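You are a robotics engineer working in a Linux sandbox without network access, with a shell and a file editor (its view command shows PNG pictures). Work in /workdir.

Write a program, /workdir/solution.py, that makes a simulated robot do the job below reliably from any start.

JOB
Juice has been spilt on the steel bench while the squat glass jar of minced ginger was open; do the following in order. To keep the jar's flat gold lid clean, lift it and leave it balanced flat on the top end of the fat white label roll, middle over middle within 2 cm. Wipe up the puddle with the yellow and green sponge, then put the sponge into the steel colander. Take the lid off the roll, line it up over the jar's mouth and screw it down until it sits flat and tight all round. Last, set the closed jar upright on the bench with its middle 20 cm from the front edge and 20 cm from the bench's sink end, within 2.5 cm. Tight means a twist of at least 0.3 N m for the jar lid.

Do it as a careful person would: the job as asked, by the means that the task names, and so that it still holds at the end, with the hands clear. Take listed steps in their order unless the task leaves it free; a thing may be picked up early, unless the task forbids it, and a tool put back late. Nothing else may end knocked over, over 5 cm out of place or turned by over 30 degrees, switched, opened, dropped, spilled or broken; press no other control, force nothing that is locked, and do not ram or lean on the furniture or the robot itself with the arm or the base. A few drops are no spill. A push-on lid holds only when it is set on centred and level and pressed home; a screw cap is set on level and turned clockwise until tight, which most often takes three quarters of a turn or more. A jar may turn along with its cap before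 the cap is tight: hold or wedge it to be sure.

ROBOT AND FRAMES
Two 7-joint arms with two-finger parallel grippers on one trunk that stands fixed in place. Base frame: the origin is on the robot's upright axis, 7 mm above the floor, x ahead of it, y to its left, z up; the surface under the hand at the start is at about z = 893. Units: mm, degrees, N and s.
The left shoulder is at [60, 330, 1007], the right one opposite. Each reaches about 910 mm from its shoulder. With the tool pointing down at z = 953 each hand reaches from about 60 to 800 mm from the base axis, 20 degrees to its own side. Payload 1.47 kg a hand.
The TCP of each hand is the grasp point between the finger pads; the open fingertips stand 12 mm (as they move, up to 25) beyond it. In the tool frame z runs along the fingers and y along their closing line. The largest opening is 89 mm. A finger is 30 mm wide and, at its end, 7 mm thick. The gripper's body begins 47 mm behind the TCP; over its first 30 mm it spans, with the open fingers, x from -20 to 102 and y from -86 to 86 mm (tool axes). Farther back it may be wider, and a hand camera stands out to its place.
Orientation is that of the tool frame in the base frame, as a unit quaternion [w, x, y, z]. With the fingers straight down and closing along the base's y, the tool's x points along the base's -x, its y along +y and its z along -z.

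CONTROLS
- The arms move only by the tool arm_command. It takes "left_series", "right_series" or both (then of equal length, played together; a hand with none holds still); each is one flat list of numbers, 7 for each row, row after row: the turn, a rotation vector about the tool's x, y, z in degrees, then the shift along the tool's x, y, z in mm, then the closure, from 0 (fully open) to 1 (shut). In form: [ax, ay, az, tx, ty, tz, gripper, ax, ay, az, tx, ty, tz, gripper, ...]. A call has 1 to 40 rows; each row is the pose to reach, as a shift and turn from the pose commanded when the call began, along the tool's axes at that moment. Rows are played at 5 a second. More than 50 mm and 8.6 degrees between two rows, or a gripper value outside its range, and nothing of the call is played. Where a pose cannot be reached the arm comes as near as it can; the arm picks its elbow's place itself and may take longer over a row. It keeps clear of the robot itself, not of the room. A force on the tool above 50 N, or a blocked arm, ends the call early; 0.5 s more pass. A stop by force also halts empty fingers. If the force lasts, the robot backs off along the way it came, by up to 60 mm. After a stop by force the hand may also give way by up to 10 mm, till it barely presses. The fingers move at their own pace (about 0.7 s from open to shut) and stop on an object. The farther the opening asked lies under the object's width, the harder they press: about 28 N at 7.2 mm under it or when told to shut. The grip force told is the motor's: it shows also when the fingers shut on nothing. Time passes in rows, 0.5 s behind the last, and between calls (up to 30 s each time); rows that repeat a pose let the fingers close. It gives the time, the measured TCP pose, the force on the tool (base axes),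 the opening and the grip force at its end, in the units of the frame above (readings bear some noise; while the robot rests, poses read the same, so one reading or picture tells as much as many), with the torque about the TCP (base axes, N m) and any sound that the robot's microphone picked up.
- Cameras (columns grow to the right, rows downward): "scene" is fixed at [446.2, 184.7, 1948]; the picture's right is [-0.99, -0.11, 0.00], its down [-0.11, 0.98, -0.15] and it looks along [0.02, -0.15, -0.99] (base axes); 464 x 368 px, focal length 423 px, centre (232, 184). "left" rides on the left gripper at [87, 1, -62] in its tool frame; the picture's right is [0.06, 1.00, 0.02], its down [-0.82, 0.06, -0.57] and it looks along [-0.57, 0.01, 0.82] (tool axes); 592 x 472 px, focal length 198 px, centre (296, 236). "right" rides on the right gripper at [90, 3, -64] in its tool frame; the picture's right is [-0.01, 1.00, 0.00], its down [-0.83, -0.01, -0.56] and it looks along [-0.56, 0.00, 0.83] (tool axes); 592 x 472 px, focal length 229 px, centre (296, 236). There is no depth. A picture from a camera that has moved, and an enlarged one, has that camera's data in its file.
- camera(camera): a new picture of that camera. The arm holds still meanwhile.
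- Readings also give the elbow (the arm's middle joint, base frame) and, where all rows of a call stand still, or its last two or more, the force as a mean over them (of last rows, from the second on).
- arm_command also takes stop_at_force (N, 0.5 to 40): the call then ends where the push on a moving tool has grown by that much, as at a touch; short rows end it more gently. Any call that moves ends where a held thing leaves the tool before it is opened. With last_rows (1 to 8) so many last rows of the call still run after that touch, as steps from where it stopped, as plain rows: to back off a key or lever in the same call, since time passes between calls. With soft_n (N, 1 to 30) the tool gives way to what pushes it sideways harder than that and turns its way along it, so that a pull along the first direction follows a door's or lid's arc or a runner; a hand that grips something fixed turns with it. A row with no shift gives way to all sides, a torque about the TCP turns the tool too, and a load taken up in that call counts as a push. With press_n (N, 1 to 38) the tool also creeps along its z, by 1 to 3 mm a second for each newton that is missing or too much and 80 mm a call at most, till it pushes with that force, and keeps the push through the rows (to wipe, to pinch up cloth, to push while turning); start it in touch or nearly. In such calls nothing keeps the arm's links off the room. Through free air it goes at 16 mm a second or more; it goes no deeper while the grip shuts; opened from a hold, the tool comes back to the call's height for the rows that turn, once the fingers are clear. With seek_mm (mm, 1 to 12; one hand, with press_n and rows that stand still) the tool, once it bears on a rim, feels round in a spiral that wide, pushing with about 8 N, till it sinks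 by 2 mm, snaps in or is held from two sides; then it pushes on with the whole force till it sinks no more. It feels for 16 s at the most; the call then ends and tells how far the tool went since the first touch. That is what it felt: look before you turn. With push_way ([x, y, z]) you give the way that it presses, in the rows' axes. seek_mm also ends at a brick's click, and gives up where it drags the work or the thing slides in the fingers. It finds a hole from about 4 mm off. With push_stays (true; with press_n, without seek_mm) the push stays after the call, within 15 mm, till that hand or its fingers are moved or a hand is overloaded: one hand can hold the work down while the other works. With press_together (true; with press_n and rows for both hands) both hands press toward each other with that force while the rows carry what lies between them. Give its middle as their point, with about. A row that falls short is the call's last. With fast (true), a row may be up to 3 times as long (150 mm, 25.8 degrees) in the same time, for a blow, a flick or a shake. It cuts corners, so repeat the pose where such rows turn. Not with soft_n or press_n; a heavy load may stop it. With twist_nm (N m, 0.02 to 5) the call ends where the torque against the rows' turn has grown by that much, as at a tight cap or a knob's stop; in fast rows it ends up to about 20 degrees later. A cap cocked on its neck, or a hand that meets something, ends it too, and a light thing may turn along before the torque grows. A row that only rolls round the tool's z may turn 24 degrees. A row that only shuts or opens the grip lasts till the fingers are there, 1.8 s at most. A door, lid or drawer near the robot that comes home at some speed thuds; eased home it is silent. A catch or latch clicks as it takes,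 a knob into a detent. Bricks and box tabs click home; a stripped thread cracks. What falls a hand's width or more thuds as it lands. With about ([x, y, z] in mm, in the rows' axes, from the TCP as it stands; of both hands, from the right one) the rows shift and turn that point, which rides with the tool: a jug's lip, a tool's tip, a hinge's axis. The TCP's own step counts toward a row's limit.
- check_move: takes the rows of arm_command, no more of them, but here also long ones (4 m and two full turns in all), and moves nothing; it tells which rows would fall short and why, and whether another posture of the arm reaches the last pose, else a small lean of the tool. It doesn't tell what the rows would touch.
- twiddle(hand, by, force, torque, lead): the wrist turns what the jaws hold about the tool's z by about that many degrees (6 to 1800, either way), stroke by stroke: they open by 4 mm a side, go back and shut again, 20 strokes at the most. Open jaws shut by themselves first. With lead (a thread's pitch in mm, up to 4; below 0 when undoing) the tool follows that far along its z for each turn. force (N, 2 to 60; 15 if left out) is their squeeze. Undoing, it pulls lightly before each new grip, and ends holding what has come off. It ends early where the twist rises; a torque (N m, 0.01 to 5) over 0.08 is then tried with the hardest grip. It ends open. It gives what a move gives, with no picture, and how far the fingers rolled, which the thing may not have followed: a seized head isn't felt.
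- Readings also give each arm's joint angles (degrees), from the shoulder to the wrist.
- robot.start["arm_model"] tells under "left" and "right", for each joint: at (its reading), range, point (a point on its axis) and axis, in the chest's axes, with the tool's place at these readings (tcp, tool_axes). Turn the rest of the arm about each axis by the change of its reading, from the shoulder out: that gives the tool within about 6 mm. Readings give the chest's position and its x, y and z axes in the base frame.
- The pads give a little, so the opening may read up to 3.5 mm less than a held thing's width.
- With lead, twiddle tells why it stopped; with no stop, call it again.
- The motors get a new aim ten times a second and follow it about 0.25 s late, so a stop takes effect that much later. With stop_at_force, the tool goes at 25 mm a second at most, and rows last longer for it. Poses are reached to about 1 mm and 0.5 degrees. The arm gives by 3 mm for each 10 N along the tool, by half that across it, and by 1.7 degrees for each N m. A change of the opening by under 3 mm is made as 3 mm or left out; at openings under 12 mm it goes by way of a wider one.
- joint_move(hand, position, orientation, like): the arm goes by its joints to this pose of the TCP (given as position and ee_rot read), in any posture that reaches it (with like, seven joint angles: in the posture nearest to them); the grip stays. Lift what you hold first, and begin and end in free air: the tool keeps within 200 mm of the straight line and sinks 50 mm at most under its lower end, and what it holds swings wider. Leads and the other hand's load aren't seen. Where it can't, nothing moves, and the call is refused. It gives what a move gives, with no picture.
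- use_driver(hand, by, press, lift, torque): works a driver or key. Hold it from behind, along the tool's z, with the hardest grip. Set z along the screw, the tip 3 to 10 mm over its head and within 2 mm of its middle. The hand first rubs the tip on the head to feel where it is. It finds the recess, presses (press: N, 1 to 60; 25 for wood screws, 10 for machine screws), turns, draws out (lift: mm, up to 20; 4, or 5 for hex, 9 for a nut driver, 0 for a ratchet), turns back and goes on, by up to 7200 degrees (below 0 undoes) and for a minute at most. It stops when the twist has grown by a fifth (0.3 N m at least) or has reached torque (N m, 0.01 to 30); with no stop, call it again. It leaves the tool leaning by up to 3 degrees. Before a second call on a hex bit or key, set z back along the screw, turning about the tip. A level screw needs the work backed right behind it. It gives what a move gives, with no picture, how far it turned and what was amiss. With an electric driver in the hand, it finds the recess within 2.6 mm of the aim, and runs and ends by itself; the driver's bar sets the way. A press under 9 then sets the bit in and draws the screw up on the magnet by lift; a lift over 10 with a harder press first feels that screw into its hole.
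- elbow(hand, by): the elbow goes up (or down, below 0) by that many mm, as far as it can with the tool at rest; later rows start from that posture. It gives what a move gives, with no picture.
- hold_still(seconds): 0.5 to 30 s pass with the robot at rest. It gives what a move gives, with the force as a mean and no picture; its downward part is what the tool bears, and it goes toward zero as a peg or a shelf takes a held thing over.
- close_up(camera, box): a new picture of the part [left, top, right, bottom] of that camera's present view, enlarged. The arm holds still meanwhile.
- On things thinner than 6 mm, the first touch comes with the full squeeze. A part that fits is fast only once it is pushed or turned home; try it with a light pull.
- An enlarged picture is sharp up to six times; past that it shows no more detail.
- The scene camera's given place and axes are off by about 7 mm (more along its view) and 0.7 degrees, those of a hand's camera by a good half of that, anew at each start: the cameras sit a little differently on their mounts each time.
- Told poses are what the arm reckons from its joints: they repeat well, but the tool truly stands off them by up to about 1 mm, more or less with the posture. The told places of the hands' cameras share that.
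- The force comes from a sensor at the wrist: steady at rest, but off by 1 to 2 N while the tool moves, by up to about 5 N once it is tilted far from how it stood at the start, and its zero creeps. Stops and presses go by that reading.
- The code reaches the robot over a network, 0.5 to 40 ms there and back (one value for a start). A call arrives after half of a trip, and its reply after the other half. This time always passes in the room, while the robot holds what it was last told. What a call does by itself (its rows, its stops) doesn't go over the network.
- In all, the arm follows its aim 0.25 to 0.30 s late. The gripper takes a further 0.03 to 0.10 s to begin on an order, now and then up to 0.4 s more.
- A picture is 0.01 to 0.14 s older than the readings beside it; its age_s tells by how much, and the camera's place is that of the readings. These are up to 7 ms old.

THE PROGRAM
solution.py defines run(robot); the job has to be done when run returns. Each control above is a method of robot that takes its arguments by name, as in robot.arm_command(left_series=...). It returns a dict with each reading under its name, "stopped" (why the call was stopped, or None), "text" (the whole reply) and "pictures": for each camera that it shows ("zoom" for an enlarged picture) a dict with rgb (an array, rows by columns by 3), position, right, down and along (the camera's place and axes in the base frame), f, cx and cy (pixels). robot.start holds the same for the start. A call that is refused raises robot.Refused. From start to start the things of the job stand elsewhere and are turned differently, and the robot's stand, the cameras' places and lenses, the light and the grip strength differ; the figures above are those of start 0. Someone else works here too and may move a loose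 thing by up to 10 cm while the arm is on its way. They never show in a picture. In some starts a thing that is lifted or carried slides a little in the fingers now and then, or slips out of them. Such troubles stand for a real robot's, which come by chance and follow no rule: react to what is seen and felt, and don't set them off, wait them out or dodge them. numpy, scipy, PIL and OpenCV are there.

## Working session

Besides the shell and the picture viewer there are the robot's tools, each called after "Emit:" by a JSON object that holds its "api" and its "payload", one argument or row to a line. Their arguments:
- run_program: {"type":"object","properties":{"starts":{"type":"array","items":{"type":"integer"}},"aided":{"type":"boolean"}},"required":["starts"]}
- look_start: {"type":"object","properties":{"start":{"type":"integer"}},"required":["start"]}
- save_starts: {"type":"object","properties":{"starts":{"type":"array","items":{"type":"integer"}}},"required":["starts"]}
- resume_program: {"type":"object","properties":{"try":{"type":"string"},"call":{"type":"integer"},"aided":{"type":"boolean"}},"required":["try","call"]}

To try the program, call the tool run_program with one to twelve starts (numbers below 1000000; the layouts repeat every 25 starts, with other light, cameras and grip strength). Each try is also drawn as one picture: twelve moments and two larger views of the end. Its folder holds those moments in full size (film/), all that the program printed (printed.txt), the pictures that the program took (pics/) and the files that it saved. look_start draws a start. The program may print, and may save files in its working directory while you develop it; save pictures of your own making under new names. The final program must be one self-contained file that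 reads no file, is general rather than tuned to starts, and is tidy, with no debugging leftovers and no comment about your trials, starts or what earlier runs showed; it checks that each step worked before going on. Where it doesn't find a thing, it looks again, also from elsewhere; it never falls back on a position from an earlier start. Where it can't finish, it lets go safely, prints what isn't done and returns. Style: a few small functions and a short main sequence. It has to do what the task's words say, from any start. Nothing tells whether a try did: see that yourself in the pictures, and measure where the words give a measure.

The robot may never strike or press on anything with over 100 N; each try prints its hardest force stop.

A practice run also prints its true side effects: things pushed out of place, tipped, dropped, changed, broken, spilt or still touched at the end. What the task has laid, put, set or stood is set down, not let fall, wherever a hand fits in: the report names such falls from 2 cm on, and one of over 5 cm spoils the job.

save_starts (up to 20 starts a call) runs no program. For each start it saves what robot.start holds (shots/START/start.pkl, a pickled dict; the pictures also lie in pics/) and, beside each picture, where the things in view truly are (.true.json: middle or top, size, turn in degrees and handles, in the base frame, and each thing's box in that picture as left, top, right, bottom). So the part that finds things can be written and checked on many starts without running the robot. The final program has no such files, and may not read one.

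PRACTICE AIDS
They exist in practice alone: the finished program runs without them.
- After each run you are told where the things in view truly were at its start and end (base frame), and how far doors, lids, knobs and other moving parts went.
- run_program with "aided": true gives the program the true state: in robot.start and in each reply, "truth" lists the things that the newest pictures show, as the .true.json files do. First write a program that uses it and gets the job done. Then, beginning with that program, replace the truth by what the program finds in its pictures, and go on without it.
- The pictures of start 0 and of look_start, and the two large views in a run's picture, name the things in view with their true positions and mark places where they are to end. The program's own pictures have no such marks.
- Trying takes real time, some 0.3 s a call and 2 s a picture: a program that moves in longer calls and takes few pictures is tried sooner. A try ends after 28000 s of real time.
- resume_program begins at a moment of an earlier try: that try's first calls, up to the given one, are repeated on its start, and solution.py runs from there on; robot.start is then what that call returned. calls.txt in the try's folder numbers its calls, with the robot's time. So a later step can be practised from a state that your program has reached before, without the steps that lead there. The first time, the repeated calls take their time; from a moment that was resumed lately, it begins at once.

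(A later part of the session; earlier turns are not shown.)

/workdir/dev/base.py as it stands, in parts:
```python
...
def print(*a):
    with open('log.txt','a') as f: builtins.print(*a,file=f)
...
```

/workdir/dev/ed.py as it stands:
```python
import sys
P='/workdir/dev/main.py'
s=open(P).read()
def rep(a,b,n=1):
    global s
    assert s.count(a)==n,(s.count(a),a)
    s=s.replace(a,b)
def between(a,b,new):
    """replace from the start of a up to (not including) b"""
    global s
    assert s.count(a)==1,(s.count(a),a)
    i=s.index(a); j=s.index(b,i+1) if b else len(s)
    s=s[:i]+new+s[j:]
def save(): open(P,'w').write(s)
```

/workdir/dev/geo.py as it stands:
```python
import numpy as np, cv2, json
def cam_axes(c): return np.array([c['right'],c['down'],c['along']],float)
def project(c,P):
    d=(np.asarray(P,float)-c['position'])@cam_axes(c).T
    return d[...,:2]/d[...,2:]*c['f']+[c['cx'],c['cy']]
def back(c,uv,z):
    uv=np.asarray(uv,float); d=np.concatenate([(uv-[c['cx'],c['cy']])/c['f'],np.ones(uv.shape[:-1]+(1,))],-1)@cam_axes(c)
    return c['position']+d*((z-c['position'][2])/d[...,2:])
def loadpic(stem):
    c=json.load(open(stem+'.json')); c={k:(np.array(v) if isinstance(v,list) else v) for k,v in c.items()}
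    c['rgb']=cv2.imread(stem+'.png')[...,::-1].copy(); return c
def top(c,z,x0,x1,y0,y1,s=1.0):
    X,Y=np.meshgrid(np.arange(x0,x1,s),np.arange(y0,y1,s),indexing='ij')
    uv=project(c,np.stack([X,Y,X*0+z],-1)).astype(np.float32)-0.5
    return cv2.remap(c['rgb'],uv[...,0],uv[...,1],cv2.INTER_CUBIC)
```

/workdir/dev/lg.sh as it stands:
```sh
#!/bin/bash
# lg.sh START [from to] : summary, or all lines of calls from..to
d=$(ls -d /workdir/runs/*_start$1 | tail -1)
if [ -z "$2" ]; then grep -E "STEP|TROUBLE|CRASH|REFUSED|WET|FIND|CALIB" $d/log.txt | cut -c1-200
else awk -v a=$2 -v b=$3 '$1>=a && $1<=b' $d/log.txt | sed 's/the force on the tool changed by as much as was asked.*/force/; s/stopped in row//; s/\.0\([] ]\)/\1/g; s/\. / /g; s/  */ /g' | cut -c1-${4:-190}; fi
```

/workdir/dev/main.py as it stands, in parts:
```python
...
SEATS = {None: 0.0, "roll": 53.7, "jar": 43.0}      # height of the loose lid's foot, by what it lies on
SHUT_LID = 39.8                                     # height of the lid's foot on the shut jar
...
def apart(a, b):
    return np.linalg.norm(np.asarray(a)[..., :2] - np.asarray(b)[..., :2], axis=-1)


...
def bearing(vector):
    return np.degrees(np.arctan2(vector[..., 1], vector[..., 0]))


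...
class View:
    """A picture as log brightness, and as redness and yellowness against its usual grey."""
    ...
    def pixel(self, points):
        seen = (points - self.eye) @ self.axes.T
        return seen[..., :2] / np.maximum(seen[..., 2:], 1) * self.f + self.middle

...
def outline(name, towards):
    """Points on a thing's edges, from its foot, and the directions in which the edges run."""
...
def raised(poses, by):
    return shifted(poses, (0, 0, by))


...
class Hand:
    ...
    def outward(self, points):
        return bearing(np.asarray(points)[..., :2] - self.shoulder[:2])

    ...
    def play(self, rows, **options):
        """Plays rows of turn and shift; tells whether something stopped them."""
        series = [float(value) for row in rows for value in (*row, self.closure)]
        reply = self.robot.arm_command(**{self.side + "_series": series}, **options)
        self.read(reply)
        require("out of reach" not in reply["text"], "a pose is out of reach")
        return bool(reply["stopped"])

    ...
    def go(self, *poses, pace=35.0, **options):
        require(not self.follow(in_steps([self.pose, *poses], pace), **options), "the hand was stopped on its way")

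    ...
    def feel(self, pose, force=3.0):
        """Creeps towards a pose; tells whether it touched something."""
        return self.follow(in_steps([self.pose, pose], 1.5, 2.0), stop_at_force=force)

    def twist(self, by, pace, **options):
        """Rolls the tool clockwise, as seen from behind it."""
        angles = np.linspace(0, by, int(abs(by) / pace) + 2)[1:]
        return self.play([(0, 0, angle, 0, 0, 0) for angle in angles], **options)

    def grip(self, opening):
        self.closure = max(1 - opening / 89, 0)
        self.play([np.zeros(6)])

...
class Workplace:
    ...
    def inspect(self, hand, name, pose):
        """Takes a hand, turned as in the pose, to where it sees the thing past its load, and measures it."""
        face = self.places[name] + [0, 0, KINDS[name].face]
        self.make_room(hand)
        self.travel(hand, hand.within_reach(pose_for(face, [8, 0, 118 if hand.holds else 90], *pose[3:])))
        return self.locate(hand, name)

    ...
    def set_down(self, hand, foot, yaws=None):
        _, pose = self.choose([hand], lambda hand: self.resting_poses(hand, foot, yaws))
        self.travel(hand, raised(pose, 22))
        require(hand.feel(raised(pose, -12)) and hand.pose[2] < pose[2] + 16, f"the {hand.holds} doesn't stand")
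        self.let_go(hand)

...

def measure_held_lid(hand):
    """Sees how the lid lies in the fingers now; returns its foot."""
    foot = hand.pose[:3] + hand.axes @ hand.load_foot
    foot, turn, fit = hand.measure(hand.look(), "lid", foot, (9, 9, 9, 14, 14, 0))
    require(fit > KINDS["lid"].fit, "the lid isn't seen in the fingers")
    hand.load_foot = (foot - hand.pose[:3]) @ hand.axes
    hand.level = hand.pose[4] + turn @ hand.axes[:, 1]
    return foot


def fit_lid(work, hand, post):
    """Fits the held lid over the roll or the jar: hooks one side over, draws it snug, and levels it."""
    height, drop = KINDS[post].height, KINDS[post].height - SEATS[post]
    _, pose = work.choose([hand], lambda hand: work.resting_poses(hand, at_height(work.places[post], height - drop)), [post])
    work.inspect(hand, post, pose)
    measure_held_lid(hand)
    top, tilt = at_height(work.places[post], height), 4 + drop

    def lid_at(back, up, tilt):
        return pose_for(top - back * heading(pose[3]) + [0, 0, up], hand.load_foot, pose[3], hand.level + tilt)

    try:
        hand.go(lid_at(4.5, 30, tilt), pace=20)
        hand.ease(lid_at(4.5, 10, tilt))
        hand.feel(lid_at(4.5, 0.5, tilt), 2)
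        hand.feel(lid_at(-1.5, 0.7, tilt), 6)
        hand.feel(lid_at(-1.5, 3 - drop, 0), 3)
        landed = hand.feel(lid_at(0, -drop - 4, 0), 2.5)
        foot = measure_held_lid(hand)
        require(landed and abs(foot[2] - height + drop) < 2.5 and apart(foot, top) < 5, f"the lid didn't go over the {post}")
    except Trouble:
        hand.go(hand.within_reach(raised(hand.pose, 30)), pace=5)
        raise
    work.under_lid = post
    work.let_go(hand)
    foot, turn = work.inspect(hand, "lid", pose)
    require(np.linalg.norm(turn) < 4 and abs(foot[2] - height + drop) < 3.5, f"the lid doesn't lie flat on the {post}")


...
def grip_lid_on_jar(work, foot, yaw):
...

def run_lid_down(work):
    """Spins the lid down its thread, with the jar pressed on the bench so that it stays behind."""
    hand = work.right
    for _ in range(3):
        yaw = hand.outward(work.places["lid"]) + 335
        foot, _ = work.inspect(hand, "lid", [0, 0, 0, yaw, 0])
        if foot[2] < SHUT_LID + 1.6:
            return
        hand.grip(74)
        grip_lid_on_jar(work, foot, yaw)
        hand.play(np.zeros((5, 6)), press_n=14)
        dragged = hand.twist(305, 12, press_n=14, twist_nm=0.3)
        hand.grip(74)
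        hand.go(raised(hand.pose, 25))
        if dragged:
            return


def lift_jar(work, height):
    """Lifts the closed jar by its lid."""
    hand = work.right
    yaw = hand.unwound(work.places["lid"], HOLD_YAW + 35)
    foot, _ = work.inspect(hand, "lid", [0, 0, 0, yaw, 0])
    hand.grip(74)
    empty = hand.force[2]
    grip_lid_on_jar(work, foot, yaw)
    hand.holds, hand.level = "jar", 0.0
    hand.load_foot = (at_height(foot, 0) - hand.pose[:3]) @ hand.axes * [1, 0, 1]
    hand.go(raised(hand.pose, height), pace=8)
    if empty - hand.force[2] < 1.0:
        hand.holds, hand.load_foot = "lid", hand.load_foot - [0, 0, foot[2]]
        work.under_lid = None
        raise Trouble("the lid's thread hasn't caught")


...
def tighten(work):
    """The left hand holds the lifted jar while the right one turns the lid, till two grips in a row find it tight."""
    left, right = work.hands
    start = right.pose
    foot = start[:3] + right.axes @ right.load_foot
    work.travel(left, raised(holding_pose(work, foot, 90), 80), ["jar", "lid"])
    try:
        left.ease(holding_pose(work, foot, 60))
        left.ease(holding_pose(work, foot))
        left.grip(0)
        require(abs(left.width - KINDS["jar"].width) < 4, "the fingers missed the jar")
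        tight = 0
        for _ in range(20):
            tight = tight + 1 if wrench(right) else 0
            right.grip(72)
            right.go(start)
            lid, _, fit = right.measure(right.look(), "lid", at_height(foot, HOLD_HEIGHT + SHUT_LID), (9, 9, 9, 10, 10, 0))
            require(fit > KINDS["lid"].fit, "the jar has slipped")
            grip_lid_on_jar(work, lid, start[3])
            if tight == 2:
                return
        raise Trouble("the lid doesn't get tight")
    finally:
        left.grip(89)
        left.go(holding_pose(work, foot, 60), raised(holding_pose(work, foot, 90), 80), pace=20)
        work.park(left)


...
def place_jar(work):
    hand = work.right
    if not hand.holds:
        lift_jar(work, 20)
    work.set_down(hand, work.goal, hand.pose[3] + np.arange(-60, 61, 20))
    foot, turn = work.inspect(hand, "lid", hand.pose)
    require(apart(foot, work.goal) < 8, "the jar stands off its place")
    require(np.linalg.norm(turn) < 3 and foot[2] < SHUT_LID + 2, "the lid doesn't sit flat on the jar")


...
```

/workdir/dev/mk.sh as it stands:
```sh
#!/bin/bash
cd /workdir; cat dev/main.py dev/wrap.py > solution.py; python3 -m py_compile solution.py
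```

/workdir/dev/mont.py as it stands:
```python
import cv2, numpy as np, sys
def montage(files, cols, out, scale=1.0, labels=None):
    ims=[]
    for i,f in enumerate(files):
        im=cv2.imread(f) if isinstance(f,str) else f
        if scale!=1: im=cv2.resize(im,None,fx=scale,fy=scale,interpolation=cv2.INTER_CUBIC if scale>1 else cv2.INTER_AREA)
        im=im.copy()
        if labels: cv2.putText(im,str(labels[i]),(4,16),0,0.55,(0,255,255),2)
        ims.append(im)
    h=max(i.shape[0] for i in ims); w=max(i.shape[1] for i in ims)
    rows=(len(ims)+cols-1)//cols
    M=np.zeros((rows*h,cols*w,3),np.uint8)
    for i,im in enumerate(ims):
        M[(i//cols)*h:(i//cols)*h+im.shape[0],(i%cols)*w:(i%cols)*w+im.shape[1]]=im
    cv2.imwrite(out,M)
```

```bash
cd /workdir && dev/lg.sh 11 148 169 170; echo; dev/lg.sh 0 54 76 170; dev/lg.sh 0 84 93 170; echo; dev/lg.sh 1 62 76 170
```

```text
148 243 r survey/overview/travel [ 339.5 -189.5 289.8 354.8 10.1] F [-0.5 -0.1 0.3] Tz 0.02 w 74.0
150 246 l survey/overview/travel [340.6 188.8 290.1 5.3 10.1] F [ 0 0.2 -0.1] Tz 0.00 w 73.5
152 246 spot 3 lid [480 -18 0.] 0.33 err [ -4 -14 -54.] tilt 0 yaw -44.0
152 246 spot 3 jar [506 132 0.] 0.79 err [-5 -6 0.] tilt 0 yaw 5.0
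152 246 spot 3 roll [442 -26 0.] 0.17 err [-42 -22 0.] tilt 0 yaw -106.0
152 246 spot 3 colander [642 352 0.] 0.81 err [-5 -2 0.] tilt 0 yaw -102.0
152 246 spot 3 lid [482 -4 53.7] 0.95 err [-2 0 -0.3] tilt 0 yaw -44.0
153 250 r near/inspect/make_room/park/travel [ 270.1 -430.5 299 284.6 0 ] F [-0.5 -0.2 0.2] Tz 0.01 w 74.0
154 252 l bring_jar_near/inspect/travel [514.3 142.3 126.2 21.8 -0.3] F [-0.1 0.2 -0.2] Tz -0.01 w 73.5
156 252 SEE l jar [510.2 137.7 0.2] [0 0 0.] 1.27 err [-0.8 -0.3 0.2] tilt 0 yaw 5.0
157 253 l bring_jar_near/take/grip [514.3 142.2 126.2 21.8 -0.2] F [-0.2 0.3 -0.4] Tz -0.01 w 88.5
158 256 l bring_jar_near/take/ease/go [510.2 137.8 81.3 21.8 0.1] F [-0.1 0.2 -0.4] Tz 0.00 w 88.5
159 258 l bring_jar_near/take/ease/go [510 138.3 25.9 21.7 0.1] F [ 0 0.1 -0.2] Tz 0.00 w 88.5
160 260 l bring_jar_near/take/grip [510 138.5 26.1 21.8 0.1] F [ 0 0.3 -0.3] Tz 0.00 w 64.5
161 262 l bring_jar_near/take/go [511.7 136.7 44.2 21.8 -0.3] F [ 0.1 -1 2.2] Tz -0.02 w 63.5
162 267 l bring_jar_near/set_down/travel [ 309.4 -150.3 45.9 -17.4 0.1] F [ 0 0 -2.4] Tz -0.01 w 60.0
163 268 l bring_jar_near/set_down/feel [ 309.4 -150 45.1 -17.4 0.1] F [ 0 0 -2.2] Tz -0.01 w 60 4 (left hand): the force on the tool changed by as much
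163 268 TROUBLE the jar doesn't stand bring_jar_near/set_down/require
164 269 l recover [ 309.6 -150.3 45.5 -17.4 0.1] F [-0.1 0 -2.2] Tz -0.01 w 60.0
165 271 r recover [ 270.3 -430.2 298.9 284.7 0.1] F [-0.5 -0.3 0.1] Tz 0.00 w 74.0
166 272 r recover/grip [ 270.3 -430.2 298.9 284.7 0.1] F [-0.4 -0.3 0.2] Tz 0.00 w 88.8
167 272 r recover [ 270.3 -430.2 298.9 284.7 0.1] F [-0.4 -0.2 0.2] Tz 0.01 w 88.8
168 274 l bring_jar_near/set_down/travel [ 310 -149.4 47.4 -2.5 -0 ] F [ 0 0.1 -2.3] Tz 0.00 w 60.0
169 275 l bring_jar_near/set_down/feel [ 309.9 -150.2 44.7 -2.6 -0 ] F [-0.1 0.1 -2.3] Tz 0.00 w 60 5 (left hand): the force on the tool changed by as much
169 275 TROUBLE the jar doesn't stand bring_jar_near/set_down/require

 54 80 l _lid/inspect/make_room/park/travel [269 430 300.4 75.6 -0.2] F [0 0.1 0 ] Tz 0.02 w 88.8
 55 82 r id_on_roll/take_lid/inspect/travel [397.5 -73.2 100.1 336.2 9.8] F [ 0.1 -0.5 0.3] Tz 0.01 w 88.3
 57 82 SEE r lid [404.5 -75.9 -0.5] [0 0 0.] 1.07 err [ 0.5 0.1 -0.5] tilt 0 yaw -68.0
 58 84 r est_lid_on_roll/take_lid/take/grip [397.5 -73.2 100.4 336.2 9.8] F [ 0 -0.6 0.3] Tz 0.01 w 74.4
 59 87 r _lid_on_roll/take_lid/take/ease/go [404.3 -76.2 44.1 336.4 10.2] F [ 0 -0.4 0.3] Tz 0.01 w 74.4
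 60 88 r _lid_on_roll/take_lid/take/ease/go [404.4 -75.9 25.7 336.3 9.9] F [ 0.2 -0.7 0.4] Tz 0.01 w 74.4
 61 90 r est_lid_on_roll/take_lid/take/grip [404.4 -75.7 25.5 336.3 9.9] F [ 0.1 -0.8 0.1] Tz 0.01 w 56.4
 62 91 r rest_lid_on_roll/take_lid/take/go [404 -75.9 50 336.2 10.2] F [ 0 -0.7 -0.1] Tz 0.01 w 56.4
 63 100 r lid_on_roll/fit_lid/inspect/travel [655.8 -11.3 178.1 59.1 9.9] F [-0.2 -0.3 0.1] Tz 0.01 w 56.4
 65 100 SEE r roll [662.3 2.4 -0.7] [0 0 0.] 1.34 err [ 0.3 -0.6 -0.7] tilt 0 yaw 149.0
 67 100 SEE r lid [655.8 -10.7 152.3] [-0.4 -0.5 0 ] 1.08 err [ 0.8 0.3 -0.7] tilt 0 yaw 14.0
 68 102 r rest_lid_on_roll/fit_lid/go [656.8 -7.5 117.8 58.2 22.1] F [ 0.3 -0.8 0.5] Tz 0.04 w 56.4
 69 103 r rest_lid_on_roll/fit_lid/ease/go [656.4 -6.4 96.3 58.7 22.5] F [-0.1 -0.6 0.4] Tz 0.02 w 56.4
 70 105 r rest_lid_on_roll/fit_lid/feel [656.9 -7.6 88 58.7 22.5] F [ 0.6 -0.5 0.2] Tz 0.05 w 56.4
 71 107 r rest_lid_on_roll/fit_lid/feel [659.9 -1.8 88.3 58.7 21.7] F [ 0 -0.8 0.3] Tz 0.03 w 56.4
 72 108 r rest_lid_on_roll/fit_lid/feel [661.7 0.8 85.3 58.5 12.6] F [ 0.5 -0.7 0.6] Tz 0.02 w 56.4 6 (right hand): the force on the tool changed by as muc
 73 110 r rest_lid_on_roll/fit_lid/feel [661.7 1.1 85.6 58.4 12 ] F [ 0 -0.9 1.3] Tz 0.02 w 56.4 3 (right hand): the force on the tool changed by as muc
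 75 110 SEE r lid [662.4 2.7 59.4] [ 3.2 -2.8 0 ] 1.05 err [0.4 0.7 2.4] tilt 4 yaw 14.0
 75 110 TROUBLE the lid didn't go over the roll rest_lid_on_roll/fit_lid/require
 76 112 r rest_lid_on_roll/fit_lid/go [661.4 0.8 115.3 58.5 11.6] F [ 0.3 -0.2 0.3] Tz 0.01 w 56.4
 85 118 SEE r lid [645.1 -11.4 154.1] [-0.2 -0.5 0 ] 1.07 err [ 0.1 -0.4 0.1] tilt 0 yaw 14.0
 86 120 r rest_lid_on_roll/fit_lid/go [657.2 -7.4 117.4 58.6 19.9] F [ 0.2 -0.6 0.6] Tz 0.02 w 56.4
 87 121 r rest_lid_on_roll/fit_lid/ease/go [657.1 -7.4 97.7 59.2 20.3] F [ 0.3 -0.6 0.5] Tz 0.03 w 55.9
 88 123 r rest_lid_on_roll/fit_lid/feel [657.3 -7.3 87.6 59 20.3] F [ 0.2 -0.7 0.4] Tz 0.03 w 55.9
 89 124 r rest_lid_on_roll/fit_lid/feel [659.7 -2.1 88.2 58.6 19.8] F [ 0.4 -0.4 0.2] Tz 0.02 w 55.9
 90 126 r rest_lid_on_roll/fit_lid/feel [661.5 0 87 59.1 13.2] F [-0.1 -0.9 1.3] Tz 0.02 w 55.9 6 (right hand): the force on the tool changed by as muc
 91 127 r rest_lid_on_roll/fit_lid/feel [661.4 0.5 87.2 59 12.2] F [ 0.3 -0.1 1.1] Tz 0.01 w 55.9 3 (right hand): the force on the tool changed by as muc
 93 127 SEE r lid [661.8 1.5 61.1] [ 2.5 -1.1 0 ] 1.06 err [-0.2 0.5 1.1] tilt 3 yaw 11.0
 93 127 TROUBLE the lid didn't go over the roll rest_lid_on_roll/fit_lid/require

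 62 88 l rest_lid_on_roll/take_lid/take/go [333.6 -25.4 50.3 -7.1 10 ] F [-0.7 0.5 -0.4] Tz -0.01 w 55.9
 63 92 l lid_on_roll/fit_lid/inspect/travel [613 -14 180.5 13.7 10.1] F [-0.6 0 0.1] Tz 0.00 w 55.9
 65 92 SEE l roll [624.5 -8.5 0.5] [0 0 0.] 1.30 err [-0.5 -0.5 0.5] tilt 0 yaw 158.0
 67 92 SEE l lid [612.9 -14.3 155.8] [ 0.1 -0.5 0 ] 1.18 err [ 0.9 -0.3 0.8] tilt 1 yaw -67.0
 68 94 l rest_lid_on_roll/fit_lid/go [615.9 -10.4 116.1 14.1 21.6] F [-0.5 -0.3 0.3] Tz 0.02 w 55.9
 69 96 l rest_lid_on_roll/fit_lid/ease/go [615.7 -10 96.3 14.1 22.2] F [-0.3 -0.2 -0.2] Tz 0.03 w 55.9
 70 98 l rest_lid_on_roll/fit_lid/feel [616.2 -10.8 87.1 14.1 22.2] F [-0.7 -0.1 0.3] Tz 0.00 w 55.9
 71 99 l rest_lid_on_roll/fit_lid/feel [621.5 -9.6 87 14.1 21.7] F [-0.5 -0.3 0.1] Tz 0.01 w 55.9
 72 101 l rest_lid_on_roll/fit_lid/feel [623.6 -8.8 85.4 13.7 15 ] F [-0.3 0.2 0.7] Tz -0.01 w 55.9 5 (left hand): the force on the tool changed by as much
 73 102 l rest_lid_on_roll/fit_lid/feel [623.1 -9.1 85.8 13.6 13.7] F [-0.6 0.5 0 ] Tz 0.00 w 55.9 3 (left hand): the force on the tool changed by as much
 75 102 SEE l lid [624.7 -9 60.9] [ 1.8 -5.3 0 ] 1.18 err [ 0.7 -0 3.9] tilt 6 yaw -67.0
 75 102 TROUBLE the lid didn't go over the roll rest_lid_on_roll/fit_lid/require
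 76 104 l rest_lid_on_roll/fit_lid/go [623.3 -8.5 116.1 13.7 13.3] F [-0.5 0.4 0.1] Tz -0.02 w 55.9
```

```bash
cd /workdir && for s in 0 1 2; do dev/lg.sh $s 1 400 150 | grep -E "jar_near/(take|set)|TROUBLE the hand" | tail -n +3; echo; done; dev/lg.sh 16 1 400 150 | grep -E "jar_near/(take|set)" | tail -n +3; ls runs/019_start11/film
```

```text
214 329 l bring_jar_near/take/ease/go [430.6 251.7 25.6 31.2 -0.3] F [ 0.1 0.1 -0.3] Tz 0.01 w 88.8
215 331 l bring_jar_near/take/grip [430.7 251.7 25.8 31.2 -0.4] F [ 0.3 -0.3 0.2] Tz -0.01 w 66.0
216 332 l bring_jar_near/take/go [430.5 252 43.9 31.7 0.1] F [-0.1 0.1 -2.3] Tz 0.00 w 66.0
217 335 l bring_jar_near/set_down/travel [369.5 10 47.3 -1.1 0 ] F [ 0 0.2 -2.3] Tz 0.00 w 66.0
218 340 l bring_jar_near/set_down/feel [369.4 10 25.7 -1 0 ] F [ 0.2 0 -2.5] Tz 0.01 w 66 18 (left hand): the force on the tool changed by as muc
219 340 l ring_jar_near/set_down/let_go/grip [369.5 9.9 25.8 -1 0 ] F [ 0.1 0 -0.6] Tz 0.01 w 79.7
220 342 l bring_jar_near/set_down/let_go/go [369.5 10.1 88.7 -1 0 ] F [ 0.1 0 -0.4] Tz 0.01 w 79.7
236 376 TROUBLE the hand was stopped on its way jar/fit_lid/inspect/travel/require

177 276 l bring_jar_near/take/ease/go [232.7 158.5 25.5 0.7 0.2] F [-0.4 0.2 0.3] Tz 0.00 w 88.8
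178 277 l bring_jar_near/take/grip [233 158.5 25.6 0.7 -0.2] F [-0.6 0.2 0.1] Tz 0.00 w 66.5
179 279 l bring_jar_near/take/go [232.7 157.9 44.2 0.7 0.2] F [-0.4 0.5 -1.6] Tz 0.00 w 66.5
180 282 l bring_jar_near/set_down/travel [330.1 9.9 47 10.4 -0 ] F [-0.5 0.5 -1.9] Tz 0.01 w 66.5
181 286 l bring_jar_near/set_down/feel [330.5 10.3 25.8 10 -0.1] F [-0.6 0.2 -1.7] Tz 0.00 w 66.5 17 (left hand): the force on the tool changed by as 
182 286 l ring_jar_near/set_down/let_go/grip [330.6 10.2 26.1 10 -0.1] F [-0.3 0 0.6] Tz -0.01 w 80.0
183 288 l bring_jar_near/set_down/let_go/go [330.1 10.4 89.2 10 -0.1] F [-0.4 0.7 0 ] Tz 0.00 w 80.0

142 228 l bring_jar_near/take/ease/go [317.7 214.1 25.6 6.3 -0.2] F [-0.1 0.3 -0.2] Tz 0.01 w 88.9
143 229 l bring_jar_near/take/grip [317.7 214.2 25.6 6.3 -0.2] F [-0.2 0.3 -0.1] Tz 0.02 w 66.0
144 230 l bring_jar_near/take/go [318.2 214.7 43.4 5.8 -0.3] F [ 0.1 -0.1 -2.6] Tz 0.00 w 66.0
145 235 l bring_jar_near/set_down/travel [ 329.5 -150.2 46 -15.7 0.3] F [ 0.3 0 -1.9] Tz 0.01 w 66.0
146 239 l bring_jar_near/set_down/feel [ 329.4 -150.1 25.9 -15.7 0.3] F [ 0.1 0.4 -2.2] Tz 0.01 w 66 17 (left hand): the force on the tool changed by 
147 240 l ring_jar_near/set_down/let_go/grip [ 329.5 -150.2 26.1 -15.7 -0.2] F [ 0.2 0.1 -0.1] Tz 0.01 w 79.6
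148 242 l bring_jar_near/set_down/let_go/go [ 329.6 -149.7 89 -15.7 -0.1] F [ 0 0 -0.1] Tz 0.00 w 79.6

145 232 l bring_jar_near/take/ease/go [348.5 197.6 25.6 5.6 0.1] F [0 0 0.2] Tz 0.00 w 88.9
146 234 l bring_jar_near/take/grip [348.4 197.5 25.6 5.6 0.2] F [ 0.1 -0.5 0.2] Tz -0.01 w 64.8
147 235 l bring_jar_near/take/go [348.8 198.7 43.6 6.1 -0.3] F [ 0.2 0 -2 ] Tz -0.02 w 64.8
148 238 l bring_jar_near/set_down/travel [329.1 29.4 46.9 -3 0.2] F [ 0.1 0 -1.9] Tz 0.00 w 64.8
149 242 l bring_jar_near/set_down/feel [330.1 29.9 26.1 -3 0.1] F [ 0 -0.3 -2 ] Tz -0.01 w 64.4 18 (left hand): the force on the tool changed by as mu
150 243 l ring_jar_near/set_down/let_go/grip [330.1 29.9 26.1 -3 0.1] F [-0.1 -0.1 0 ] Tz -0.02 w 79.9
151 245 l bring_jar_near/set_down/let_go/go [329.9 30.3 88.9 -3 0.2] F [ 0 0 -0.2] Tz -0.01 w 79.9
00_0s.png
01_13s.png
02_44s.png
03_68s.png
04_86s.png
05_104s.png
06_129s.png
07_158s.png
08_205s.png
09_243s.png
10_290s.png
11_326s.png
```

View /workdir/runs/019_start11/film.png

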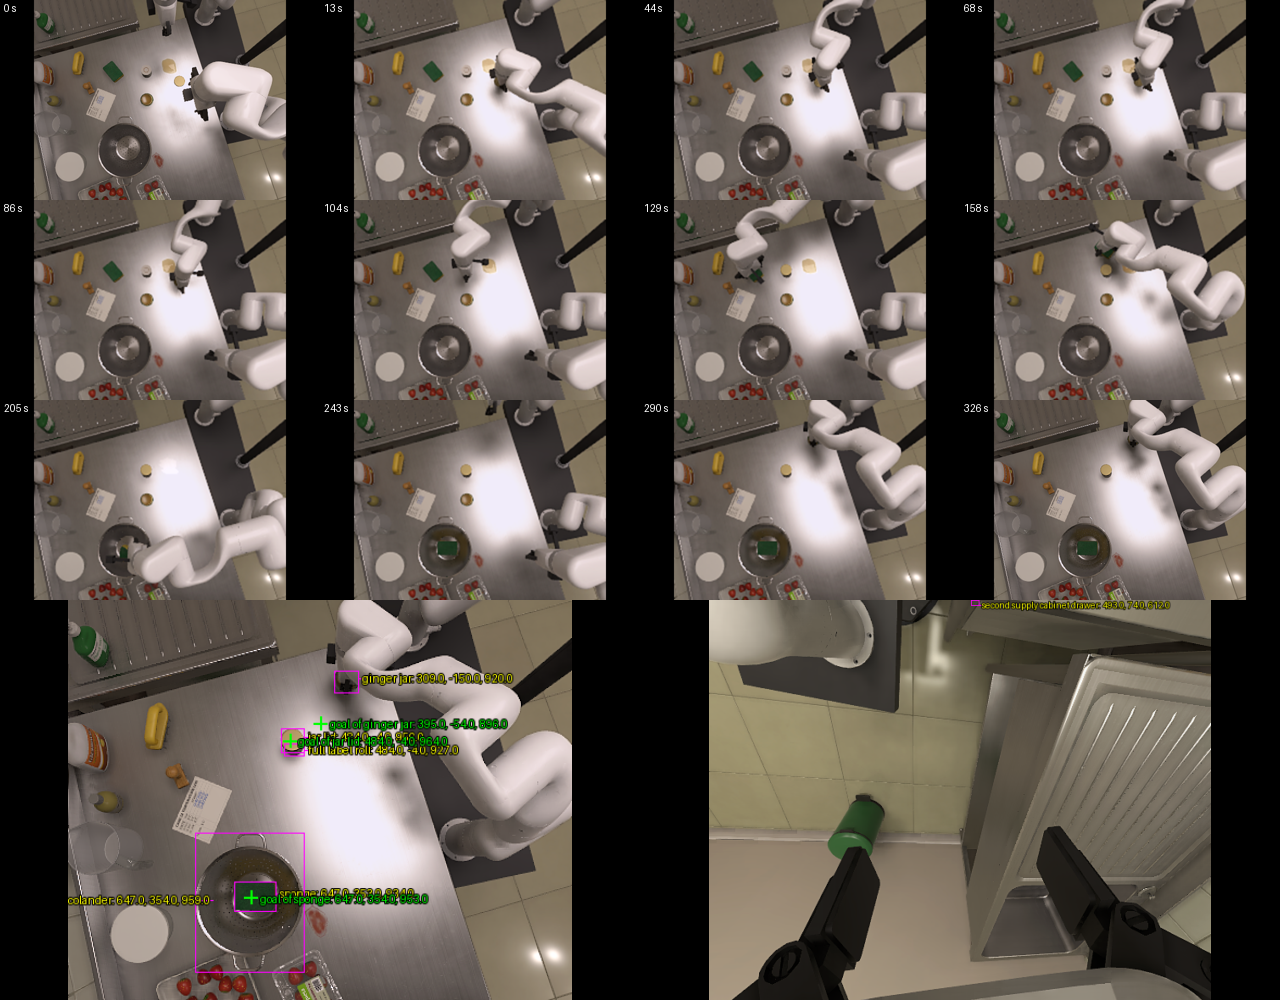

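```bash
cd /workdir && dev/lg.sh 0 235 247 230; echo;  dev/lg.sh 2 172 200 150 | grep -v -E "ease/go|/grip "; echo ...; dev/lg.sh 2 200 275 150 | grep -E "SEE|twist|place_jar|TROU"; dev/lg.sh 0 361 363; dev/lg.sh 0 389 392;  dev/lg.sh 2 298 302
```

```text
235 371 r close_jar/take_lid/take/go [662.2 0.5 103.5 58.5 9.9] F [ 0.3 -0.5 -0.8] Tz 0.02 w 55.9
236 376 r close_jar/fit_lid/inspect/travel [510.9 4.3 129.2 209.3 10 ] F [-0.2 -0.6 -0.9] Tz 0.00 w 0 22 (right hand): the held thing left the tool; the comm ['heard: thud']
236 376 TROUBLE the hand was stopped on its way jar/fit_lid/inspect/travel/require
237 377 l recover [270.3 429.1 300 75.2 0.1] F [ 0.1 0.1 -0.4] Tz 0.00 w 79.7
238 378 l recover/grip [270.3 429.1 300 75.2 0.1] F [ 0 0.1 -0.4] Tz 0.00 w 88.3
239 379 l recover [270.3 429.1 300 75.2 0.1] F [ 0.1 0.2 -0.4] Tz 0.00 w 88.3
240 380 r recover [511.2 4.8 129.2 209.2 10 ] F [ 0.3 -0.5 -0.9] Tz 0.00 w 0.0
241 381 r recover/grip [511.2 4.8 129.2 209.2 10 ] F [ 0.2 -0.5 -0.9] Tz 0.00 w 88.8
242 382 r recover [510.9 4.5 149.4 209.2 10 ] F [ 0.1 -0.5 -1 ] Tz -0.01 w 88.8
243 387 r survey/overview/travel [ 339.6 -189.7 290.8 354.6 10.3] F [ 0.2 -0.9 -0.5] Tz 0.03 w 88.8
245 390 l survey/overview/travel [340 189.8 289.3 5.2 9.5] F [-0.1 -0.1 -0.4] Tz 0.00 w 88.3
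247 390 spot 3 lid [556 -18 0.] 0.87 err [-4 1 0.] tilt 0 yaw 157.0
247 390 spot 3 jar [372 6 0.] 0.81 err [ 1 -4 0.] tilt 0 yaw 171.0
247 390 spot 3 roll [662 -8 0.] 0.58 err [ 1 -10 0.] tilt 0 yaw 149.0
247 390 spot 3 colander [730 184 0.] 0.60 err [-2 -5 0.] tilt 0 yaw -94.0
247 390 spot 3 lid [558 -16 53.7] 0.27 err [-2 3 53.7] tilt 0 yaw 157.0

172 277 r close_jar/fit_lid/feel [ 330.8 -151.1 69.6 348.7 0.1] F [0.4 0.3 0 ] Tz -0.01 w 56.3
173 278 r close_jar/fit_lid/feel [ 330 -151.7 66.9 348.7 0.1] F [0.4 0.3 0.2] Tz 0.00 w 56.3 5 (right hand): the force on the tool changed by as muc
175 278 SEE r lid [ 328.3 -151.7 42 ] [-2.5 -9.6 0 ] 1.04 err [-1.7 0.3 -1 ] tilt 0 yaw -158.0
177 281 r close_jar/fit_lid/let_go/go [ 329.7 -152 93.4 348.5 0.3] F [0.3 0.9 0 ] Tz -0.01 w 70.8
178 282 r close_jar/fit_lid/inspect/travel [ 336.2 -153.1 143.9 348.5 -0.1] F [0.4 0.2 0.2] Tz -0.01 w 70.8
180 282 SEE r lid [ 329.1 -151.9 44.8] [-0.7 2.7 0 ] 1.20 err [-0.9 0.1 1.8] tilt 0 yaw -158.0
181 284 r se_jar/run_lid_down/inspect/travel [ 337.6 -150.8 143.8 368.3 -0.1] F [0.2 0.3 0 ] Tz -0.01 w 70.8
183 284 SEE r lid [ 329.3 -152.2 44.6] [-0.5 2.4 0 ] 1.24 err [-0.7 -0.2 1.6] tilt 0 yaw -158.0
188 293 r close_jar/run_lid_down [ 331.8 -150.4 67.8 368.4 0.6] F [-2.3 -1 14.9] Tz -0.02 w 56.8
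189 298 r close_jar/run_lid_down/twist [ 332.1 -150.5 64.5 63.5 0.4] F [-0.6 0 14.3] Tz 0.10 w 56.8
191 301 r close_jar/run_lid_down/go [ 330.1 -152.1 82.2 63.4 0.3] F [ 0.1 0.5 -0.4] Tz -0.01 w 73.9
192 306 r se_jar/run_lid_down/inspect/travel [ 334.9 -151.2 127.9 215.7 0.5] F [ 0.3 -0.4 0 ] Tz 0.00 w 73.9
193 310 r se_jar/run_lid_down/inspect/travel [ 337.2 -150.4 144 368.4 -0.2] F [ 0 0.2 -0.3] Tz 0.00 w 73.9
195 310 SEE r lid [ 331.6 -150.3 42 ] [-0.8 2.2 0 ] 1.25 err [-0.4 -0.3 2 ] tilt 0 yaw -103.0
200 319 r close_jar/run_lid_down [ 333 -149 65.2 368.3 0.6] F [-3 0.9 13.9] Tz -0.03 w 56.8
...
201 325 r close_jar/run_lid_down/twist [ 333.7 -148.9 64.8 64 0.2] F [-0.8 0.5 13.7] Tz 0.04 w 56.8
207 337 SEE r lid [ 333.3 -148.3 42.1] [-1.1 2.3 0 ] 1.25 err [-0.7 -0.3 2.1] tilt 0 yaw -47.0
213 351 r close_jar/run_lid_down/twist [ 336.8 -146.7 65.7 64 0.4] F [ 0.5 -0.2 14.3] Tz 0.08 w 56.3
218 356 SEE r lid [ 337.2 -146.9 41.6] [-0.3 -0.7 0 ] 1.17 err [ 0.2 -0.9 1.6] tilt 0 yaw 9.0
228 380 r close_jar/tighten/wrench/twist [ 336.7 -146.5 103.1 102.8 0 ] F [-0.3 0.3 -3.7] Tz -0.01 w 56.3 5 (right hand): the torque grew by the amoun
229 380 r close_jar/tighten/wrench/twist [ 336.6 -146.4 103 102.2 0 ] F [-0.8 0 -2.6] Tz 0.29 w 56.3
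230 381 r close_jar/tighten/wrench/twist [ 336.4 -146.2 103.4 100.6 -0.1] F [-0.3 -0.1 -2.7] Tz 0.47 w 56.3
231 382 r close_jar/tighten/wrench/twist [ 336.4 -146 103 98.8 -0.1] F [-0.7 -0.2 -1.7] Tz 0.49 w 56.3
232 383 r close_jar/tighten/wrench/twist [ 336.3 -146.2 103.4 97.4 -0.1] F [-0.2 -0.3 -2.9] Tz 0.52 w 56.3
233 384 r close_jar/tighten/wrench/twist [ 336.3 -146.1 103 95.8 -0.1] F [-0.3 -0.4 -2 ] Tz 0.54 w 56.3
234 384 r close_jar/tighten/wrench/twist [ 336.3 -146.3 103.3 94.5 -0.2] F [-0.2 0.1 -2.3] Tz 0.56 w 56.3
235 385 r close_jar/tighten/wrench/twist [ 336.6 -146.1 103.2 92.8 -0.1] F [-1.5 0.1 -2 ] Tz 0.55 w 56.3
236 386 r close_jar/tighten/wrench/twist [ 336.4 -146.1 103.4 91.5 -0.1] F [-1.1 -0.1 -2.7] Tz 0.55 w 56.3
240 388 SEE r lid [ 336.5 -146 78.5] [ 0 -0.1 0 ] 1.08 err [-0.5 -1 1.5] tilt 0 yaw -13.0
244 392 r close_jar/tighten/wrench/twist [ 336.3 -145.8 102.4 113.4 -0.2] F [ 0.9 0.3 -0.5] Tz -0.15 w 56.3 3 (right hand): the torque grew by the amo
245 393 r close_jar/tighten/wrench/twist [ 336.1 -145.6 102.3 112.4 -0.1] F [-0.2 0.5 -0.2] Tz 0.11 w 56.3
246 394 r close_jar/tighten/wrench/twist [ 336 -145.5 101.9 111.9 -0.2] F [-1.3 -0.2 0.1] Tz 0.53 w 56.3
247 395 r close_jar/tighten/wrench/twist [ 336 -145 102.1 111 -0.1] F [-2.7 -0.3 0.3] Tz 0.90 w 56.3
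251 396 SEE r lid [ 336.2 -145.7 77.9] [ 0.3 -0.1 0 ] 1.05 err [ 0.2 -0.7 0.9] tilt 0 yaw -15.0
255 401 r close_jar/tighten/wrench/twist [ 335.6 -145.1 101.4 113.8 0.3] F [ 0.5 -0.1 -0.6] Tz -0.01 w 56.3 3 (right hand): the torque grew by the amo
256 402 r close_jar/tighten/wrench/twist [ 335.4 -145 101.5 113.1 0.3] F [-0.6 -0.5 -0.3] Tz 0.33 w 56.3
257 402 r close_jar/tighten/wrench/twist [ 335.1 -144.9 101.7 112.3 0.3] F [-0.7 -0.5 -0.4] Tz 0.69 w 56.3
261 404 SEE r lid [ 335.5 -145.1 77.3] [0.3 0.4 0 ] 1.08 err [-0.5 -0.1 0.3] tilt 0 yaw -16.0
267 415 STEP place_jar
268 419 r place_jar/set_down/travel [385.3 -54.1 86.7 174.6 -0 ] F [ 0 0.2 -0.2] Tz -0.01 w 56.1
269 423 r place_jar/set_down/feel [386.6 -54.2 63.9 174.6 0.1] F [ 0.6 -0.1 0 ] Tz 0.00 w 56.1 19 (right hand): the force on the tool changed by as mu
270 425 r place_jar/set_down/let_go/grip [386.5 -54.2 62.9 174.6 0.1] F [ 0.7 0.1 -0.2] Tz 0.00 w 80.1
271 427 r place_jar/set_down/let_go/go [385.8 -54.2 125.9 174.6 0 ] F [-0.3 -0.2 -0.1] Tz 0.00 w 80.1
272 428 r place_jar/inspect/travel [378.8 -54 144 174.6 0 ] F [ 0.2 0.4 -0.4] Tz 0.00 w 80.1
274 428 SEE r lid [387.6 -54.5 41.8] [-0.4 -0.9 0 ] 1.15 err [ 0.6 -0.5 1.8] tilt 0 yaw 44.0
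274 428 TROUBLE the lid doesn't sit flat on the jar place_jar/require
361 568 r place_jar/inspect/travel [ 462.5 -210.4 144.4 155.3 -0 ] F [ 0.5 -0.5 -1.4] Tz 0.00 w 79.7
363 568 SEE r lid [ 471.6 -214.3 42.1] [-1.9 -2.5 0 ] 1.18 err [ 0.6 -1.3 1.1] tilt 0 yaw -87.0
363 568 TROUBLE the lid doesn't sit flat on the jar place_jar/require
390 616 SEE r lid [ 469.4 -214.4 40.8] [0.3 0.4 0 ] 1.23 err [ 0.4 -1.4 -0.2] tilt 0 yaw -27.0
391 620 r withdraw/park/travel [ 270.5 -430.5 301.2 284.6 0.1] F [ 1 -0.8 -1.2] Tz -0.01 w 80.4
298 473 r place_jar/set_down/let_go/go [387.5 -54 129.3 175.1 -0.3] F [ 0 0.3 -0.6] Tz 0.00 w 79.6
299 474 r place_jar/inspect/travel [376.8 -53.4 143.9 175.1 -0.2] F [ 0.1 0.7 -0.7] Tz 0.00 w 79.6
301 474 SEE r lid [386.4 -54.5 41.7] [ 0.2 -0.9 0 ] 1.19 err [ 0.4 -0.5 1.7] tilt 0 yaw 104.0
302 479 r withdraw/park/travel [ 269.5 -429 302.5 284.5 0.3] F [-0.1 0.6 -0.7] Tz 0.00 w 79.6
```

```bash
cd /workdir && cat > dev/ms.py <<'E'
import sys,pickle,glob; sys.path.insert(0,'/workdir/dev')
import main
from main import *
from geo import loadpic
from mont import montage
np.set_printoptions(precision=1,suppress=True,linewidth=200)
N={'lid':'jar lid','jar':'ginger jar','roll':'full label roll','sponge':'sponge','colander':'colander'}
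def load(pat):
    out=[]
    for d in sorted(glob.glob('/workdir/runs/'+pat)):
        try: M=pickle.load(open(d+'/meas.pkl','rb'))
        except Exception: continue
        Z=sorted(glob.glob(d+'/pics/*_zoom.png'))
        if not M or len(Z)!=len(M): print('mismatch',d,len(Z),M and len(M))
        for m,z in zip(M or [],Z):
            m['file']=z; m['run']=d.split('/')[-1]
            t=m['truth'].get(N[m['name']]); b=m['truth'].get('packing bench')
            if t and b: m['true']=np.array([*t['centre'][:2],(t['foot_top_z'][0] if 'foot_top_z' in t else t['top_z']-31.5)-b['top'][2]])
            out.append(m)
    return out
def view(m): return View(loadpic(m['file'][:-4]),m['shift'],m['turn'])
def draw(m,got=None,name=None):
    v=view(m); im=cv2.imread(m['file']); f,t,fit=got or m['got']
    pts,_=main.outline(name or m['name'],bearing(v.eye-f)); uv=v.pixel(Rotation.from_rotvec(t,degrees=True).apply(pts)+f)
    for u in uv: cv2.circle(im,(int(u[0]*16),int(u[1]*16)),20,(0,0,255),-1,shift=4)
    return im
E
cat > /tmp/a.py <<'E'
import sys; sys.path.insert(0,'/workdir/dev')
from ms import *
M=[m for m in load('019_start2') if m['n'] in (175,183,195,251,274,301)]
montage([draw(m) for m in M],3,'/workdir/view/lj.png',0.9,[f"{m['n']} {m['got'][0][2]:.1f} {m['got'][1][:2]}" for m in M])
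E
python3 /tmp/a.py
```

```text
(no output)
```

View /workdir/view/lj.png

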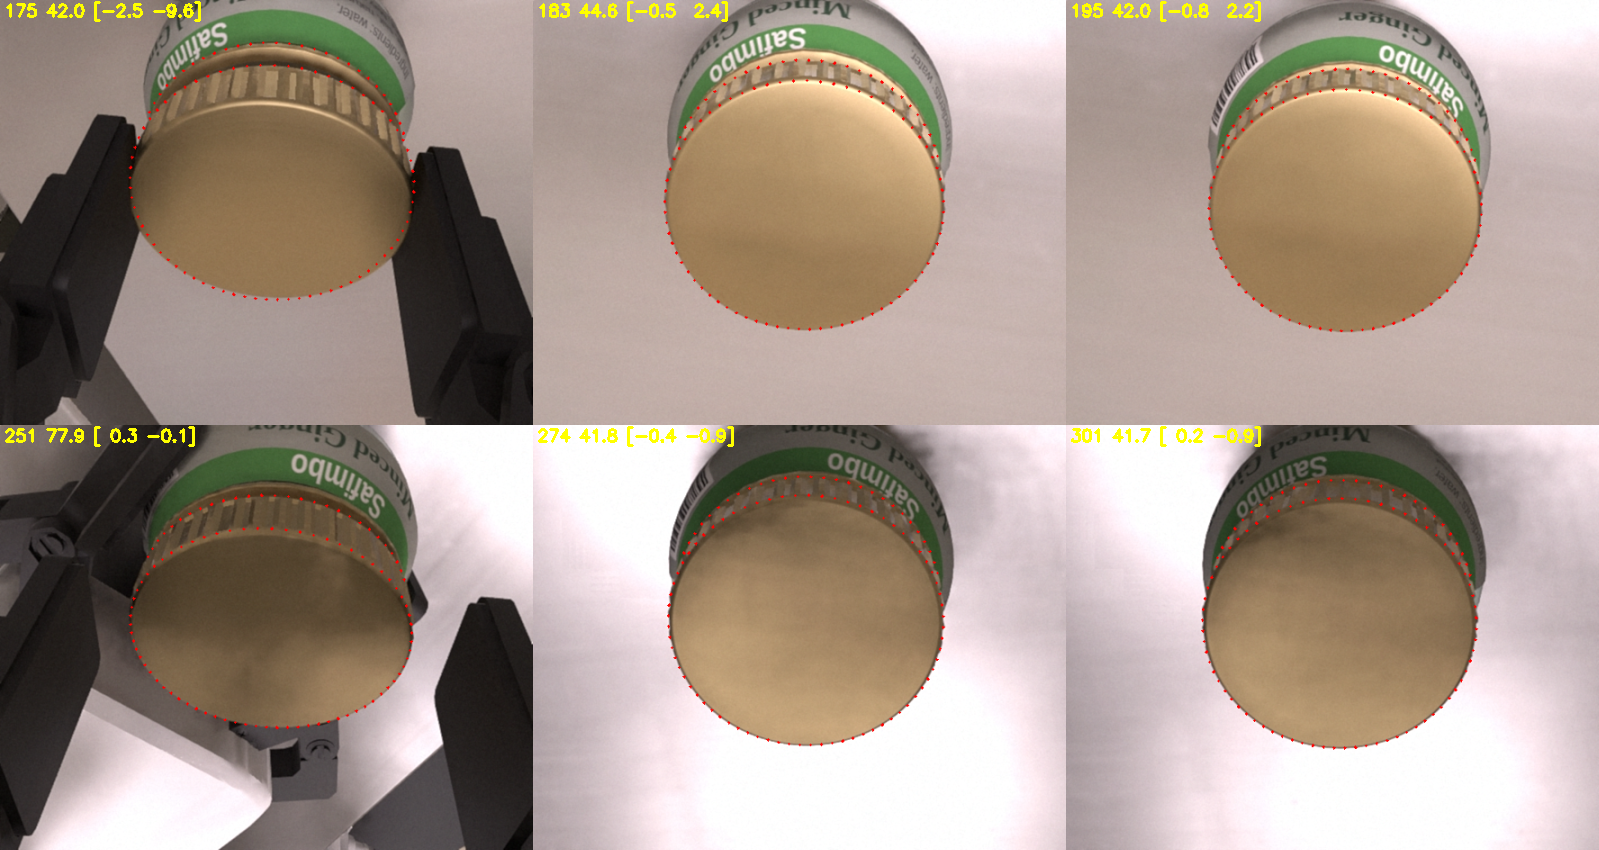

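```bash
cd /workdir && cat > /tmp/e.py <<'E'
import sys; sys.path.insert(0,'/workdir/dev')
from ed import *
rep('''hand.feel(raised(pose, -12)) and hand.pose[2] < pose[2] + 16,''','hand.feel(raised(pose, -12)),')
rep('def measure_held_lid(hand):','def measure_held_lid(hand, tilt):')
rep('(9, 9, 9, 14, 14, 0)','(9, 9, 9, tilt, tilt, 0)')
rep('''    measure_held_lid(hand)
    top''','''    measure_held_lid(hand, 14)
    top''')
rep('foot = measure_held_lid(hand)','foot = measure_held_lid(hand, 4)')
between('        hand.feel(lid_at(-1.5, 0.7, tilt), 6)','        foot = measure_held_lid','''        hand.feel(lid_at(-4, 0.7, tilt), 6)
        hand.feel(lid_at(-3.5, 3 - drop, 0), 3)
        landed = hand.feel(lid_at(-1, -drop - 4, 0), 2.5)
''')
rep('abs(foot[2] - height + drop) < 2.5 and apart(foot, top) < 5','abs(foot[2] - SEATS[post] - 0.7) < 2.6 and apart(foot, top) < 6')
rep('np.linalg.norm(turn) < 4 and abs(foot[2] - height + drop) < 3.5','np.linalg.norm(turn) < 4.5 and abs(foot[2] - SEATS[post]) < 4')
between('def run_lid_down','def lift_jar','''def run_lid_down(work):
    """Spins the lid till it has sunk down its thread, with the jar pressed on the bench so that it stays behind."""
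    hand, sunk = work.right, 0
    for _ in range(3):
        yaw = hand.outward(work.places["lid"]) + 335
        foot, _ = work.inspect(hand, "lid", [0, 0, 0, yaw, 0])
        hand.grip(74)
        grip_lid_on_jar(work, foot, yaw)
        hand.play(np.zeros((5, 6)), press_n=14)
        height = hand.pose[2]
        dragged = hand.twist(305, 12, press_n=14, twist_nm=0.3)
        sunk += height - hand.pose[2]
        hand.grip(74)
        hand.go(raised(hand.pose, 30))
        if dragged or sunk > 2:
            return


''')
rep('(9, 9, 9, 10, 10, 0)','(9, 9, 9, 6, 6, 0)')
rep('np.linalg.norm(turn) < 3 and foot[2] < SHUT_LID + 2,','np.linalg.norm(turn) < 5 and foot[2] < SHUT_LID + 3.5,')
save()
E
python3 /tmp/e.py && dev/mk.sh
```

```text
(no output)
```

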